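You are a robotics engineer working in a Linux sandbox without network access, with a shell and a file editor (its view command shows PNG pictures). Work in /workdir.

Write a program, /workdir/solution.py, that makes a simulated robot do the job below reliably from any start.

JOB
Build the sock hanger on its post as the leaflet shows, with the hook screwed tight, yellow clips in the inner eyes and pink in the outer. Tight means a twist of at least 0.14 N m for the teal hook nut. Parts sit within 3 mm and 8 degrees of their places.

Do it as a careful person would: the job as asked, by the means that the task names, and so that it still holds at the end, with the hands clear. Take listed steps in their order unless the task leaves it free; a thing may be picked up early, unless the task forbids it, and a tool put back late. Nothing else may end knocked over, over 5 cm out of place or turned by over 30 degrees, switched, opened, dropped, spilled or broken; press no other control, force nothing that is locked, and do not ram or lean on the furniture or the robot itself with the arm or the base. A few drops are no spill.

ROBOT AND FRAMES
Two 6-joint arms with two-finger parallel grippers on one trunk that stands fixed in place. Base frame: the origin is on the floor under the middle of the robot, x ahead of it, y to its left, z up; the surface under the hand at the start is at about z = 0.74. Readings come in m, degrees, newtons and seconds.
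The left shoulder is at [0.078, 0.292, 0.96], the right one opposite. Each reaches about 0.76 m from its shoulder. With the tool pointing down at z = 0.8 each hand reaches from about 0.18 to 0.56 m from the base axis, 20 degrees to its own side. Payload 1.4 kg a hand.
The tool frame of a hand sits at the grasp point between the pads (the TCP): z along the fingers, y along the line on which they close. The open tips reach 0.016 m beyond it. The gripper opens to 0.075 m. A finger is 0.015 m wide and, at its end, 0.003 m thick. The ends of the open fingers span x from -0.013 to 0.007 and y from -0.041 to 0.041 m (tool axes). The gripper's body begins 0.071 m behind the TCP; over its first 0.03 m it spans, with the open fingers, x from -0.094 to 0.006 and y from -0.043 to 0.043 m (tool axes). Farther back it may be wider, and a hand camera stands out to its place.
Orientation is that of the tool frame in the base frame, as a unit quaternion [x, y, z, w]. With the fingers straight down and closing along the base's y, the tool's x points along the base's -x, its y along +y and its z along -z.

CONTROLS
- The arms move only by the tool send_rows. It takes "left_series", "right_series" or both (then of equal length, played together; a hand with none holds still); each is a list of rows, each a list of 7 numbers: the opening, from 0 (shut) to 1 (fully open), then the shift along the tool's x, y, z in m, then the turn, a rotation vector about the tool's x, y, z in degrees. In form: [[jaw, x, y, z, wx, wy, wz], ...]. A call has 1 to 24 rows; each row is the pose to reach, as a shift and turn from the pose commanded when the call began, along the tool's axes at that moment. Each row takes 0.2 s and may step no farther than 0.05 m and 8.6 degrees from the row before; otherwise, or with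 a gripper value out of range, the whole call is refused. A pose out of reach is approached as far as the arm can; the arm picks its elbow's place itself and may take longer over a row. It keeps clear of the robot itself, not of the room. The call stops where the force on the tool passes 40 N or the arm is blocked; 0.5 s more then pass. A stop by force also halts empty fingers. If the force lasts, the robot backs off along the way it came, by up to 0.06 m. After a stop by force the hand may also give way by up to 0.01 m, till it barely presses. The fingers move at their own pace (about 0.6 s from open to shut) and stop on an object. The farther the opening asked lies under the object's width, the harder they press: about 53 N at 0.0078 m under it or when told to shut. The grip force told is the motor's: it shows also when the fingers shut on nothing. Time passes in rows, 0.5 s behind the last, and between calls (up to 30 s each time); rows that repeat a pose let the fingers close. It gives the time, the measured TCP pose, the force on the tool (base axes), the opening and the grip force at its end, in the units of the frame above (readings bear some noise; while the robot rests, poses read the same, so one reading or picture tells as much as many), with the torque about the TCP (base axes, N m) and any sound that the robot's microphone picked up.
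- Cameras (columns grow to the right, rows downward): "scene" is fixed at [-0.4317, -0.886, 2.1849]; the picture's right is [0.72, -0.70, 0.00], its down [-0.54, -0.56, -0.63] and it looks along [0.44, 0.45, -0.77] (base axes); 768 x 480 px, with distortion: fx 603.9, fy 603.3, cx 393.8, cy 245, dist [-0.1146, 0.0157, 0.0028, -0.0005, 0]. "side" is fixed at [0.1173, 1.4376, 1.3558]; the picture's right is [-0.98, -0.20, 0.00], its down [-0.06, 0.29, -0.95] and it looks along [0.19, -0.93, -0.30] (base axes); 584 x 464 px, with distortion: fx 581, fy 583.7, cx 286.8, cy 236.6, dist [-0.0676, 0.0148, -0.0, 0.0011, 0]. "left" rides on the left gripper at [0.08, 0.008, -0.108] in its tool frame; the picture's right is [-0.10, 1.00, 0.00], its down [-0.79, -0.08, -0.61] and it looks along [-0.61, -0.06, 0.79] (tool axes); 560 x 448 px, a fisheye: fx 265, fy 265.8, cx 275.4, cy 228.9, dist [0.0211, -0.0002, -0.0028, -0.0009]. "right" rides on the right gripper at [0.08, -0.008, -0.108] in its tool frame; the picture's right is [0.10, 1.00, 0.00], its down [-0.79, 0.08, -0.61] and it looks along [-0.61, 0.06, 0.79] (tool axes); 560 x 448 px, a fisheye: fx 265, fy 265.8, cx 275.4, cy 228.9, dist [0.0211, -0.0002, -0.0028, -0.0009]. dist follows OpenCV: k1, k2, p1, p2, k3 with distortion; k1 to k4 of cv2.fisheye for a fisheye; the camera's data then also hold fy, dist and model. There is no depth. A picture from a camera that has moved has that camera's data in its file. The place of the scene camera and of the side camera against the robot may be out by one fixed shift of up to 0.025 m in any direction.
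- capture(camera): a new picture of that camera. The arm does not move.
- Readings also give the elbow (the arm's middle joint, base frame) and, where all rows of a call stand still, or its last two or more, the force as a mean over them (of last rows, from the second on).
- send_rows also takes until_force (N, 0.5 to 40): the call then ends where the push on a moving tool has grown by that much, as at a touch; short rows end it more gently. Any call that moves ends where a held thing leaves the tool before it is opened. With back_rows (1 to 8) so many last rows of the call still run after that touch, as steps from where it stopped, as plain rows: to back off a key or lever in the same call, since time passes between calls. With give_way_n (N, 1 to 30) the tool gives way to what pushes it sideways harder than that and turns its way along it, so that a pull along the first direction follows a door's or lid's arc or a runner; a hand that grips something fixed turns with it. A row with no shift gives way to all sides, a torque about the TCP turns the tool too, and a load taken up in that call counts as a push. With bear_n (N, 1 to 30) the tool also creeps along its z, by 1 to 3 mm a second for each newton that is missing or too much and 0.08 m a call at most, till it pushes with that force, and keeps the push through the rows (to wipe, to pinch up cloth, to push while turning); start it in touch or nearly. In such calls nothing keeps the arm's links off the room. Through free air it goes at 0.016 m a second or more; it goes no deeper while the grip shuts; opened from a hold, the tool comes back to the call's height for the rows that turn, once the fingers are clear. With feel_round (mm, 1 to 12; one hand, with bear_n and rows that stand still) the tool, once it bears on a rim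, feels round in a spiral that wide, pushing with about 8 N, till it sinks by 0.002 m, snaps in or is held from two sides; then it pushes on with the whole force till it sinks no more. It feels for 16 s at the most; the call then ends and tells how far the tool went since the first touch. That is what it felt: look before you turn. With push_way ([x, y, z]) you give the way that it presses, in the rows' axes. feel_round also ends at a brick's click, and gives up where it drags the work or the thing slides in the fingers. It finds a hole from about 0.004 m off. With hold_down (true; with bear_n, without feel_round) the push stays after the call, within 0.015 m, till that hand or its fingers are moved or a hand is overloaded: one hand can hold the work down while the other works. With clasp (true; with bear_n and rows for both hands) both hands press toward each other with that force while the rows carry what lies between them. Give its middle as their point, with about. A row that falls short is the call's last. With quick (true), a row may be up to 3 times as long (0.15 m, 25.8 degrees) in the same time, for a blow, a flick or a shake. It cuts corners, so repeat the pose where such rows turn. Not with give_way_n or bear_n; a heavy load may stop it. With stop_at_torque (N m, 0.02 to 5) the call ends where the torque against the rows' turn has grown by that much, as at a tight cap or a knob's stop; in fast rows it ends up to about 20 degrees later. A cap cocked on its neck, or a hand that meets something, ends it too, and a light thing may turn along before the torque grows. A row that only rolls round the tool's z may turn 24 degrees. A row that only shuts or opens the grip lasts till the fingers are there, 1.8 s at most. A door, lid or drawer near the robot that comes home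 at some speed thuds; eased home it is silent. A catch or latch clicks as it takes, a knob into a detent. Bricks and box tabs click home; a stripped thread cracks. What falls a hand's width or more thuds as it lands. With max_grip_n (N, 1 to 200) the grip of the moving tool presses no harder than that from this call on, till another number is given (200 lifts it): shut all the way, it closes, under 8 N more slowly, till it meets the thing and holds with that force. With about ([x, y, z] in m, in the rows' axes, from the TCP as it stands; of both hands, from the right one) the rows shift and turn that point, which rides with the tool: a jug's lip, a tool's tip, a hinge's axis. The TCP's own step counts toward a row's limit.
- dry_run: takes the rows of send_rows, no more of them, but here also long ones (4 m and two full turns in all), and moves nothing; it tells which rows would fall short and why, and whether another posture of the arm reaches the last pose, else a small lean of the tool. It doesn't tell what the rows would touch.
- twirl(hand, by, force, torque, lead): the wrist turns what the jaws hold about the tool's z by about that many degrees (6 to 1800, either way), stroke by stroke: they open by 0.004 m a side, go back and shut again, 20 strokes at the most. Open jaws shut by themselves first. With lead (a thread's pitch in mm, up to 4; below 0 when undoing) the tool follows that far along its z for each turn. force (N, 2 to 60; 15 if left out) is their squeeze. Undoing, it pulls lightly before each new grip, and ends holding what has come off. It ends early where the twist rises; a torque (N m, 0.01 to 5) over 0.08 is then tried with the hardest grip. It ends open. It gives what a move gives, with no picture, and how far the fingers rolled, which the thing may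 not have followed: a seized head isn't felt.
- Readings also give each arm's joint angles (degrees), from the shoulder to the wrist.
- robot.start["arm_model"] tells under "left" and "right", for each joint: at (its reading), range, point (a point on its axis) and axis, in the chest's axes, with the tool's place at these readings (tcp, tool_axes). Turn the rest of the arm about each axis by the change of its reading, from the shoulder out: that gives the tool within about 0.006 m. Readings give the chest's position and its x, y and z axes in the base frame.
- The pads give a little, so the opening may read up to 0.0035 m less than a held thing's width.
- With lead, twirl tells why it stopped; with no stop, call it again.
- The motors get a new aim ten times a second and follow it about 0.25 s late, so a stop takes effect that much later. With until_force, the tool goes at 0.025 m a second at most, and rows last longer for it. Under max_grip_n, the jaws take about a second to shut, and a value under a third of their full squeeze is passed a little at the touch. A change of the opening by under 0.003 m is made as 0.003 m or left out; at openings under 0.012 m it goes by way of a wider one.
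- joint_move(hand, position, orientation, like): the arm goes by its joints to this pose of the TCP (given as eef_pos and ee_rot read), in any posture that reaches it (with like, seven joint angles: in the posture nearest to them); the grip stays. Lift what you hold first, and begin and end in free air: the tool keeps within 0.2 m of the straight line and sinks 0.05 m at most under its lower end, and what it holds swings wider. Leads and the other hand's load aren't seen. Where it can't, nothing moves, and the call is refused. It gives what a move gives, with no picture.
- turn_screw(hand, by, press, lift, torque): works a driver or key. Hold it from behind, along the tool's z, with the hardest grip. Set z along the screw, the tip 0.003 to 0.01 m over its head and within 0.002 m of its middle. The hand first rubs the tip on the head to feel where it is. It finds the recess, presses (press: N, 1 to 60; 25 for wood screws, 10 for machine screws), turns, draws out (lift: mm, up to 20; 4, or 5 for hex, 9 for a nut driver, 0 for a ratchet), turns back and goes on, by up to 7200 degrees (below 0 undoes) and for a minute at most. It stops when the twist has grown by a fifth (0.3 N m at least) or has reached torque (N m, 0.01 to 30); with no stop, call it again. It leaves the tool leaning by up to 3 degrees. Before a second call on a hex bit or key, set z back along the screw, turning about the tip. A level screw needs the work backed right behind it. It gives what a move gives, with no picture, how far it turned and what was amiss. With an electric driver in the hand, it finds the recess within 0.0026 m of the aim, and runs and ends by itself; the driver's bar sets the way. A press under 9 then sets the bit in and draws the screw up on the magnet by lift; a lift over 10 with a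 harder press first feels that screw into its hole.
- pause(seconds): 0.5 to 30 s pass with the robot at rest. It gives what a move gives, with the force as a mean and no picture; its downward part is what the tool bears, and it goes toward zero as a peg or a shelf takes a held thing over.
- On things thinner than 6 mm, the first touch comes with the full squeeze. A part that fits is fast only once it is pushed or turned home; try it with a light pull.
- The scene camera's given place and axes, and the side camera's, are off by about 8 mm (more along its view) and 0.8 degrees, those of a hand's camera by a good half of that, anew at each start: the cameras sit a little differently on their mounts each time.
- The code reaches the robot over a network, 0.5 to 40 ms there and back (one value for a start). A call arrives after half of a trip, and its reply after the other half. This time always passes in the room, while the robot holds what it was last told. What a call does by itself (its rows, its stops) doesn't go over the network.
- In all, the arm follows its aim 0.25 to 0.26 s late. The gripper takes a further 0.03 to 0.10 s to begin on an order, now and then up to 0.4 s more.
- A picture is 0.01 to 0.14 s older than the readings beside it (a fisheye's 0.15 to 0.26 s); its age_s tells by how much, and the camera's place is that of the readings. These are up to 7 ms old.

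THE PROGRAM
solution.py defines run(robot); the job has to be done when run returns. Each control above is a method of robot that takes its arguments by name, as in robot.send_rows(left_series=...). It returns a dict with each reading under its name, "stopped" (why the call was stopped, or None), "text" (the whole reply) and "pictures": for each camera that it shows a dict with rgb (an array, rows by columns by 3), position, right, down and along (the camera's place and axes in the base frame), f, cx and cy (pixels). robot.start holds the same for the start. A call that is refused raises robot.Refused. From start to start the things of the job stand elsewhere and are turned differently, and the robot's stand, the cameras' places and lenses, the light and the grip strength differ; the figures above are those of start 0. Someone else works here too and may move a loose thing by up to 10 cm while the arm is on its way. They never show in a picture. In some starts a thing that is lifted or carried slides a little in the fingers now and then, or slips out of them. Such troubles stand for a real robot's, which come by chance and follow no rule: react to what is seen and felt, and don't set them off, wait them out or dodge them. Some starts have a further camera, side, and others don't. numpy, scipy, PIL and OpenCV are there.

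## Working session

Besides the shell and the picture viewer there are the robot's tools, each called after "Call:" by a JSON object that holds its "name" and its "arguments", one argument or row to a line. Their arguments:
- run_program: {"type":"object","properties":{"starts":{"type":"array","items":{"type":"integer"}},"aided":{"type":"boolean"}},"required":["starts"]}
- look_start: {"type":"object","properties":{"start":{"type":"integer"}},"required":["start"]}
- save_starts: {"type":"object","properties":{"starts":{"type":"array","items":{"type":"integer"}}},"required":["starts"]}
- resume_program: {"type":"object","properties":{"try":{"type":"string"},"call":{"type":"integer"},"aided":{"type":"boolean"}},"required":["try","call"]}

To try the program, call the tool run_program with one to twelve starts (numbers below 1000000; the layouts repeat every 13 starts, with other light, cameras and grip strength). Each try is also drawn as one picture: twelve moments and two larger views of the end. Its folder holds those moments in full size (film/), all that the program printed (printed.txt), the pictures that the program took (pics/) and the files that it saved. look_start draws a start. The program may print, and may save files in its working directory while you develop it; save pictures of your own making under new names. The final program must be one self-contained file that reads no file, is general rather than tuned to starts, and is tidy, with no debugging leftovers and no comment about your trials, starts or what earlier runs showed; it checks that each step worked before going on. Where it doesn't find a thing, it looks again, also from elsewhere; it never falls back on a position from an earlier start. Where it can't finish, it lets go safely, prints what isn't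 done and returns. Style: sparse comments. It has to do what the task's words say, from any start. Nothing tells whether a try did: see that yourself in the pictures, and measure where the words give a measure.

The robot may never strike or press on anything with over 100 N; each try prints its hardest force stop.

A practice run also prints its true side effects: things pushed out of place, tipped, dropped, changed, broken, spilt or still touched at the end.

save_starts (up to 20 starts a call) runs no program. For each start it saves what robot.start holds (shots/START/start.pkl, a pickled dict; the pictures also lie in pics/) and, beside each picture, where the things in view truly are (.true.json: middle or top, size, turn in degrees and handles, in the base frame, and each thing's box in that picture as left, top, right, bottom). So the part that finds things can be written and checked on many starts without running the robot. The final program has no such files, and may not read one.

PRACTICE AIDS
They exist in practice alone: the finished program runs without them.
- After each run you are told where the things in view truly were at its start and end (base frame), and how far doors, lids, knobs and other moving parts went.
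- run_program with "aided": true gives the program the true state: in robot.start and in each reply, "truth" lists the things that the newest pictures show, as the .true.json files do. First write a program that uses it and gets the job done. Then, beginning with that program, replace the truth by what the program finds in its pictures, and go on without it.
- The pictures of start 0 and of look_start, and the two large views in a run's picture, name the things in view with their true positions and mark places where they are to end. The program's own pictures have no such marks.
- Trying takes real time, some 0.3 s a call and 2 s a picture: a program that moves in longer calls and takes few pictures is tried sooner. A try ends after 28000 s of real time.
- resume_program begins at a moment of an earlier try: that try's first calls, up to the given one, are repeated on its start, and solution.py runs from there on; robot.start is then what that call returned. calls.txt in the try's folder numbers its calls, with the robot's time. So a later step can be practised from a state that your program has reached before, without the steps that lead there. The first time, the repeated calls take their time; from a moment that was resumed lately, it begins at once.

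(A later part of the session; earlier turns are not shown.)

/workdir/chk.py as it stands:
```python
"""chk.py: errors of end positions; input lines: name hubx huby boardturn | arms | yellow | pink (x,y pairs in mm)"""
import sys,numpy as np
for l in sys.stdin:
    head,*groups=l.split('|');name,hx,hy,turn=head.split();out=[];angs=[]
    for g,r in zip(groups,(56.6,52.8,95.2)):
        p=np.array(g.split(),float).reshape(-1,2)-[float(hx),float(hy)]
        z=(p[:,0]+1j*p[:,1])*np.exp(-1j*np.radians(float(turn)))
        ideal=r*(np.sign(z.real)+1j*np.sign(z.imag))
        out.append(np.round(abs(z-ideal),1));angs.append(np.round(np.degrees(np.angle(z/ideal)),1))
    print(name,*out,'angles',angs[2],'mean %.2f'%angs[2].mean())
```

View /workdir/v/a.png

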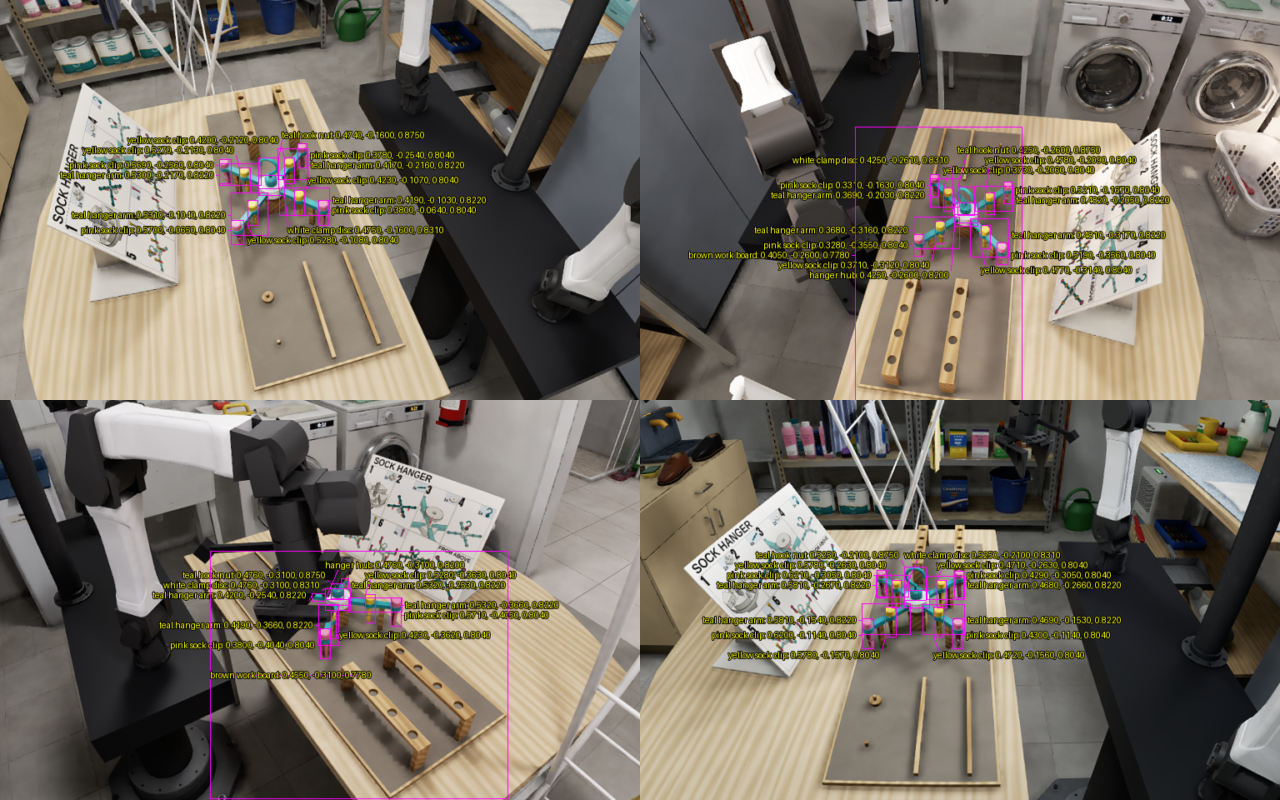

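```bash
cd /workdir; wc -l solution.py; grep -nE "#|\"\"\"" solution.py | grep -viE "^[0-9]+:# -----" | grep -iE "start|trial|run |earlier|dbg|debug|todo|test|tuned|seen in" ; echo ---; grep -nE "^\s*#|  # " solution.py; echo ---; grep -nE "open\(|pickle|truth|import " solution.py; head -22 solution.py; python3 - <<'EOF'
import ast,re,collections
s=open('/workdir/solution.py').read();t=ast.parse(s)
names=set()
for n in ast.walk(t):
    if isinstance(n,(ast.FunctionDef,ast.ClassDef)): names.add(n.name)
for n in t.body:
    if isinstance(n,ast.Assign):
        for x in ast.walk(n):
            if isinstance(x,ast.Name) and isinstance(x.ctx,ast.Store): names.add(x.id)
print('unused:',[n for n in names if len(re.findall(r'\b%s\b'%n,s))<2 and not n.startswith('__')])
print('longest line',max(map(len,s.splitlines())))
EOF
```

```text
2371 solution.py
68:    """The step for which nudged(start, step) is T."""
585:        """Takes the mat, in this picture and the earlier ones, as the measure of colour cast and brightness."""
1481:        """Shortest path over visits (a station, a hand and a grasp); only promising ones are checked for room."""
---
21:# ---------------------------------------------------------------- frames
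108:# ---------------------------------------------------------------- kinematics
190:# ---------------------------------------------------------------- solids
351:# ---------------------------------------------------------------- the kit, in mm from the floor under the hub
417:# Cross-sections of a finger: z, x of its front edge, y of its pad at that edge and at the back, y of its outer face.
486:# ---------------------------------------------------------------- pictures
625:            # The walls of a clip that is seen end-on mirror what lies behind them.
756:# ---------------------------------------------------------------- one arm
969:# ---------------------------------------------------------------- where things are
1252:# ---------------------------------------------------------------- planning
1720:# ---------------------------------------------------------------- seeing and moving
1860:# ---------------------------------------------------------------- taking and putting
2018:                # The thread catches at once, so lifting a nut that is over the stud would pull the hub off its post.
2104:# ---------------------------------------------------------------- the job
---
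3:import contextlib
4:import itertools
5:import math
6:from collections import namedtuple
8:import cv2
9:import numpy as np
10:from scipy.linalg import block_diag
11:from scipy.ndimage import minimum_filter1d
12:from scipy.spatial import ConvexHull
13:from scipy.spatial.transform import Rotation
"""Builds the sock hanger: arms, disc and hook nut on the hub, then the clips in the eyes."""

import contextlib
import itertools
import math
from collections import namedtuple

import cv2
import numpy as np
from scipy.linalg import block_diag
from scipy.ndimage import minimum_filter1d
from scipy.spatial import ConvexHull
from scipy.spatial.transform import Rotation

MM = 0.001
DEG = math.pi / 180
EX, EY, EZ = np.eye(3)
HANDS = ("left", "right")


# ---------------------------------------------------------------- frames

unused: ['run']
longest line 146
```

Call:
{"name": "run_program", "arguments": {
  "starts": [3045,3037,3040,3033]
}}

```text
start 3045: the program ran to its end; ended at 1407 s after 891 calls; force stops 0; side effects: none; picture: runs/049_start3045/film.png
truly, at the start (base frame, m): teal hanger arm middle [0.45, 0.21, 0.764], turned 0.0 degrees; yellow sock clip middle [0.451, -0.363, 0.757], turned 149.0 degrees; pink sock clip middle [0.43, -0.419, 0.794], turned -90.0 degrees; teal hanger arm middle [0.45, 0.153, 0.764], turned 0.0 degrees; yellow sock clip middle [0.43, -0.473, 0.794], turned -90.0 degrees; pink sock clip middle [0.456, -0.523, 0.757], turned 167.0 degrees; teal hanger arm middle [0.45, 0.096, 0.764], turned 0.0 degrees; yellow sock clip middle [0.54, -0.419, 0.794], turned -90.0 degrees; pink sock clip middle [0.565, -0.342, 0.757], turned -15.0 degrees; teal hanger arm middle [0.45, 0.039, 0.764], turned 0.0 degrees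; yellow sock clip middle [0.54, -0.527, 0.794], turned -90.0 degrees; pink sock clip middle [0.54, -0.473, 0.794], turned -90.0 degrees; white clamp disc middle [0.59, 0.075, 0.761], turned -90.0 degrees; teal hook nut middle [0.628, 0.169, 0.759], turned -55.0 degrees; brown work board middle [0.505, -0.16, 0.778], turned -90.0 degrees; hanger hub middle [0.525, -0.16, 0.82], turned -90.0 degrees
truly, at the end (base frame, m): teal hanger arm middle [0.469, -0.216, 0.822], turned -136.0 degrees; yellow sock clip middle [0.473, -0.108, 0.804], turned 112.0 degrees; pink sock clip middle [0.43, -0.066, 0.804], turned -123.0 degrees; teal hanger arm middle [0.469, -0.105, 0.822], turned 136.0 degrees; yellow sock clip middle [0.472, -0.212, 0.804], turned 102.0 degrees; pink sock clip middle [0.429, -0.254, 0.804], turned 107.0 degrees; teal hanger arm middle [0.582, -0.103, 0.822], turned 46.0 degrees; yellow sock clip middle [0.578, -0.214, 0.804], turned -12.0 degrees; pink sock clip middle [0.621, -0.064, 0.804], turned -34.0 degrees; teal hanger arm middle [0.581, -0.218, 0.822], turned -46.0 degrees; yellow sock clip middle [0.579, -0.107, 0.804], turned -5.0 degrees; pink sock clip middle [0.619, -0.258, 0.804], turned -160.0 degrees; white clamp disc middle [0.526, -0.16, 0.831], turned -113.0 degrees; teal hook nut middle [0.526, -0.16, 0.875], turned -25.0 degrees
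truly, parts that move: teal gift box left lid wing turns from 90 (shut) to 0 (open) degrees: 0 at the start, 0 to 0 on the way, 0 at the end; teal gift box lid flap turns from 90 (shut) to 0 (open) degrees: 0 at the start, 0 to 0 on the way, 0 at the end; teal gift box lid turns from 90 (shut) to 0 (open) degrees: -0 at the start, -0 to -0 on the way, -0 at the end
Trying again: the hand was held up.
The sock hanger is built.

start 3037: the program ran to its end; ended at 1249 s after 835 calls; force stops 0; side effects: none; picture: runs/049_start3037/film.png
truly, at the start (base frame, m): teal hanger arm middle [0.45, 0.11, 0.764], turned 0.0 degrees; yellow sock clip middle [0.43, -0.465, 0.794], turned -90.0 degrees; pink sock clip middle [0.455, -0.513, 0.757], turned 151.0 degrees; teal hanger arm middle [0.45, 0.053, 0.764], turned 0.0 degrees; yellow sock clip middle [0.43, -0.573, 0.794], turned -90.0 degrees; pink sock clip middle [0.43, -0.627, 0.794], turned -90.0 degrees; teal hanger arm middle [0.45, -0.004, 0.764], turned 0.0 degrees; yellow sock clip middle [0.576, -0.541, 0.757], turned 55.0 degrees; pink sock clip middle [0.54, -0.465, 0.794], turned -90.0 degrees; teal hanger arm middle [0.45, -0.061, 0.764], turned 0.0 degrees; yellow sock clip middle [0.54, -0.627, 0.794], turned -90.0 degrees; pink sock clip middle [0.54, -0.573, 0.794], turned -90.0 degrees; white clamp disc middle [0.59, -0.025, 0.761], turned -90.0 degrees; teal hook nut middle [0.491, 0.168, 0.751], turned -87.0 degrees; hanger hub middle [0.525, -0.26, 0.82], turned -90.0 degrees; brown work board middle [0.505, -0.26, 0.778], turned -90.0 degrees
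truly, at the end (base frame, m): teal hanger arm middle [0.468, -0.315, 0.822], turned -136.0 degrees; yellow sock clip middle [0.472, -0.312, 0.804], turned 69.0 degrees; pink sock clip middle [0.431, -0.164, 0.804], turned 108.0 degrees; teal hanger arm middle [0.469, -0.203, 0.822], turned 135.0 degrees; yellow sock clip middle [0.473, -0.206, 0.804], turned -31.0 degrees; pink sock clip middle [0.429, -0.353, 0.804], turned -83.0 degrees; teal hanger arm middle [0.581, -0.317, 0.822], turned -45.0 degrees; yellow sock clip middle [0.578, -0.313, 0.804], turned 13.0 degrees; pink sock clip middle [0.62, -0.356, 0.804], turned -123.0 degrees; teal hanger arm middle [0.582, -0.204, 0.822], turned 45.0 degrees; yellow sock clip middle [0.579, -0.208, 0.804], turned -8.0 degrees; pink sock clip middle [0.622, -0.166, 0.804], turned -85.0 degrees; white clamp disc middle [0.526, -0.261, 0.831], turned -144.0 degrees; teal hook nut middle [0.526, -0.26, 0.875], turned -164.0 degrees; hanger hub middle [0.526, -0.26, 0.82], turned -91.0 degrees; brown work board middle [0.505, -0.26, 0.778], turned -90.0 degrees
The sock hanger is built.

start 3040: the program ran to its end; ended at 1108 s after 730 calls; force stops 0; side effects: none; picture: runs/049_start3040/film.png
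truly, at the start (base frame, m): teal hanger arm middle [0.4, 0.21, 0.764], turned 0.0 degrees; yellow sock clip middle [0.38, -0.365, 0.794], turned -90.0 degrees; pink sock clip middle [0.409, -0.419, 0.757], turned -107.0 degrees; teal hanger arm middle [0.4, 0.153, 0.764], turned 0.0 degrees; yellow sock clip middle [0.38, -0.473, 0.794], turned -90.0 degrees; pink sock clip middle [0.38, -0.527, 0.794], turned -90.0 degrees; teal hanger arm middle [0.4, 0.096, 0.764], turned 0.0 degrees; yellow sock clip middle [0.49, -0.419, 0.794], turned -90.0 degrees; pink sock clip middle [0.49, -0.365, 0.794], turned -90.0 degrees; teal hanger arm middle [0.4, 0.039, 0.764], turned 0.0 degrees; yellow sock clip middle [0.49, -0.527, 0.794], turned -90.0 degrees; pink sock clip middle [0.49, -0.473, 0.794], turned -90.0 degrees; white clamp disc middle [0.54, 0.075, 0.761], turned -90.0 degrees; teal hook nut middle [0.621, 0.208, 0.752], turned -13.0 degrees; hanger hub middle [0.475, -0.16, 0.82], turned -90.0 degrees; brown work board middle [0.455, -0.16, 0.778], turned -90.0 degrees
truly, at the end (base frame, m): teal hanger arm middle [0.42, -0.104, 0.822], turned 134.0 degrees; yellow sock clip middle [0.423, -0.215, 0.804], turned -96.0 degrees; pink sock clip middle [0.382, -0.065, 0.804], turned 150.0 degrees; teal hanger arm middle [0.42, -0.218, 0.822], turned -133.0 degrees; yellow sock clip middle [0.423, -0.107, 0.804], turned 132.0 degrees; pink sock clip middle [0.572, -0.066, 0.804], turned 30.0 degrees; teal hanger arm middle [0.532, -0.105, 0.822], turned 45.0 degrees; yellow sock clip middle [0.527, -0.215, 0.804], turned -72.0 degrees; pink sock clip middle [0.382, -0.258, 0.804], turned -14.0 degrees; teal hanger arm middle [0.531, -0.218, 0.822],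 turned -46.0 degrees; yellow sock clip middle [0.528, -0.109, 0.804], turned -67.0 degrees; pink sock clip middle [0.569, -0.257, 0.804], turned -129.0 degrees; white clamp disc middle [0.476, -0.161, 0.831], turned -117.0 degrees; teal hook nut middle [0.475, -0.161, 0.875], turned -156.0 degrees; yellow duster middle [0.47, -0.907, 0.979], its own corners [[0.463, -0.807, 0.892], [0.456, -1.001, 0.898], [0.487, -0.996, 0.898], [0.471, -0.807, 0.905]], 8% lying open
Trying again: the hook nut is not where it was.
The sock hanger is built.

start 3033: the program ran to its end; ended at 1561 s after 990 calls; force stops 0; side effects: none; picture: runs/049_start3033/film.png
truly, at the start (base frame, m): teal hanger arm middle [0.35, 0.21, 0.764], turned 0.0 degrees; yellow sock clip middle [0.33, -0.365, 0.794], turned -90.0 degrees; pink sock clip middle [0.359, -0.417, 0.757], turned 88.0 degrees; teal hanger arm middle [0.35, 0.153, 0.764], turned 0.0 degrees; yellow sock clip middle [0.33, -0.473, 0.794], turned -90.0 degrees; pink sock clip middle [0.33, -0.527, 0.794], turned -90.0 degrees; teal hanger arm middle [0.35, 0.096, 0.764], turned 0.0 degrees; yellow sock clip middle [0.457, -0.423, 0.792], turned -101.0 degrees; pink sock clip middle [0.47, -0.357, 0.757], turned -59.0 degrees; teal hanger arm middle [0.35, 0.039, 0.764], turned 0.0 degrees; yellow sock clip middle [0.44, -0.527, 0.794], turned -90.0 degrees; pink sock clip middle [0.476, -0.473, 0.757], turned 162.0 degrees; white clamp disc middle [0.49, 0.075, 0.761], turned -90.0 degrees; teal hook nut middle [0.567, 0.117, 0.755], turned 102.0 degrees; hanger hub middle [0.425, -0.16, 0.82], turned -90.0 degrees; brown work board middle [0.405, -0.16, 0.778], turned -90.0 degrees
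truly, at the end (base frame, m): teal hanger arm middle [0.368, -0.216, 0.822], turned -135.0 degrees; yellow sock clip middle [0.372, -0.212, 0.804], turned -55.0 degrees; pink sock clip middle [0.331, -0.064, 0.804], turned -153.0 degrees; teal hanger arm middle [0.482, -0.103, 0.822], turned 46.0 degrees; yellow sock clip middle [0.477, -0.214, 0.804], turned -97.0 degrees; pink sock clip middle [0.52, -0.064, 0.804], turned -39.0 degrees; teal hanger arm middle [0.481, -0.217, 0.822], turned -46.0 degrees; yellow sock clip middle [0.373, -0.106, 0.804], turned -47.0 degrees; pink sock clip middle [0.519, -0.257, 0.804], turned -16.0 degrees; teal hanger arm middle [0.369, -0.103, 0.822], turned 135.0 degrees; yellow sock clip middle [0.479, -0.107, 0.804], turned -25.0 degrees; pink sock clip middle [0.329, -0.254, 0.804], turned 23.0 degrees; white clamp disc middle [0.425, -0.16, 0.831], turned -153.0 degrees; teal hook nut middle [0.425, -0.16, 0.875], turned 155.0 degrees; yellow duster middle [0.42, -0.907, 0.979], its own corners [[0.413, -0.806, 0.892], [0.407, -1.0, 0.898], [0.438, -0.996, 0.898], [0.422, -0.807, 0.905]], 8% lying open
Trying again: the yellow clip was not caught.
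Trying again: the hand was held up on its way.
The sock hanger is built.
```

```bash
cd /workdir; python3 chk.py <<'EOF'
3045 525.5 -160 0 | 469 -216 469 -105 582 -103 581 -218 | 473 -108 472 -212 578 -214 579 -107 | 430 -66 429 -254 621 -64 619 -258
3037 525.6 -260 0 | 468 -315 469 -203 581 -317 582 -204 | 472 -312 473 -206 578 -313 579 -208 | 431 -164 429 -353 620 -356 622 -166
3040 475.5 -161 0 | 420 -104 420 -218 532 -105 531 -218 | 423 -215 423 -107 527 -215 528 -109 | 382 -65 572 -66 382 -258 569 -257
3033 425 -160 0 | 368 -216 482 -103 481 -217 369 -103 | 372 -212 477 -214 373 -106 479 -107 | 331 -64 520 -64 519 -257 329 -254
EOF
python3 - <<'EOF'
import cv2,numpy as np
ims=[cv2.imread('/workdir/runs/%s/film.png'%r)[600:,:640] for r in ('049_start3045','049_start3037','049_start3040','049_start3033')]
cv2.imwrite('/workdir/v/a.png',np.vstack([np.hstack(ims[:2]),np.hstack(ims[2:])]))
EOF
```

```text
3045 [0.6 1.6 0.4 1.8] [0.9 1.1 1.2 0.7] [1.2 1.8 0.9 3.3] angles [ 0.5 -0.8  0.1 -1.3] mean -0.38
3037 [1.9 0.4 1.3 0.6] [1.1 1.2 0.4 1. ] [1.  2.6 1.1 1.7] angles [-0.4 -1.1 -0.5 -0.7] mean -0.68
3040 [1.2 1.2 0.6 1.2] [1.2 1.2 1.8 0.9] [1.9 1.3 2.5 1.9] angles [-0.8 -0.4  1.1 -0.8] mean -0.23
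3033 [0.7 0.6 0.7 0.7] [0.8 1.4 1.4 1.2] [1.4 0.8 2.2 1.4] angles [-0.6  0.3 -0.9 -0.6] mean -0.45
```

View /workdir/v/a.png

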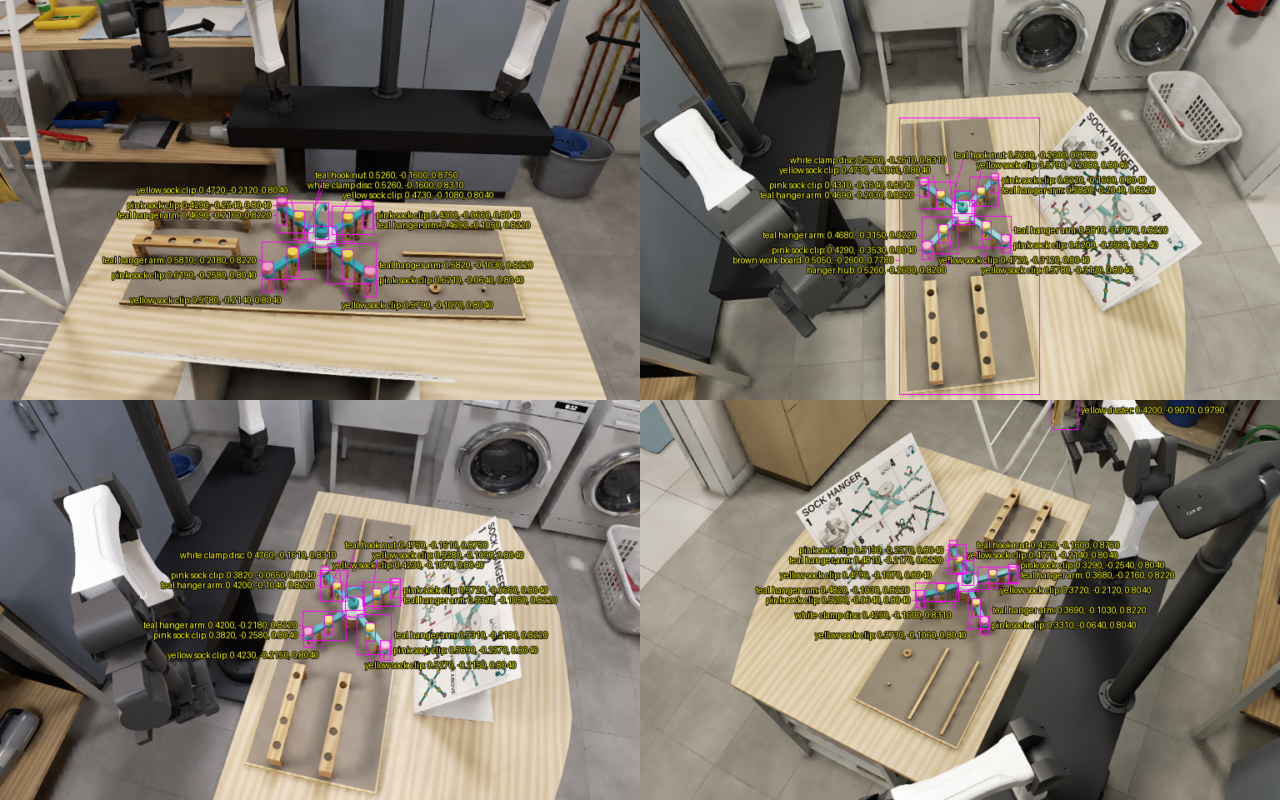

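```bash
cd /workdir; cmp solution.py runs/049_start3033/solution.py && cmp solution.py runs/048_start3018/solution.py && echo "solution.py is the version that was tried"; cat runs/047_start30{15,24}/printed.txt runs/04[89]_*/printed.txt | sort | uniq -c | sort -rn
```

```text
solution.py is the version that was tried
     10 The sock hanger is built.
      9 Trying again: the hand was held up.
      4 Trying again: the yellow clip is not where it was.
      1 Trying again: the yellow clip was not caught.
      1 Trying again: the yellow clip did not go in.
      1 Trying again: the hook nut is not where it was.
      1 Trying again: the hook nut did not go in.
      1 Trying again: the hanger arm is not where it was.
      1 Trying again: the hand was held up on its way.
```

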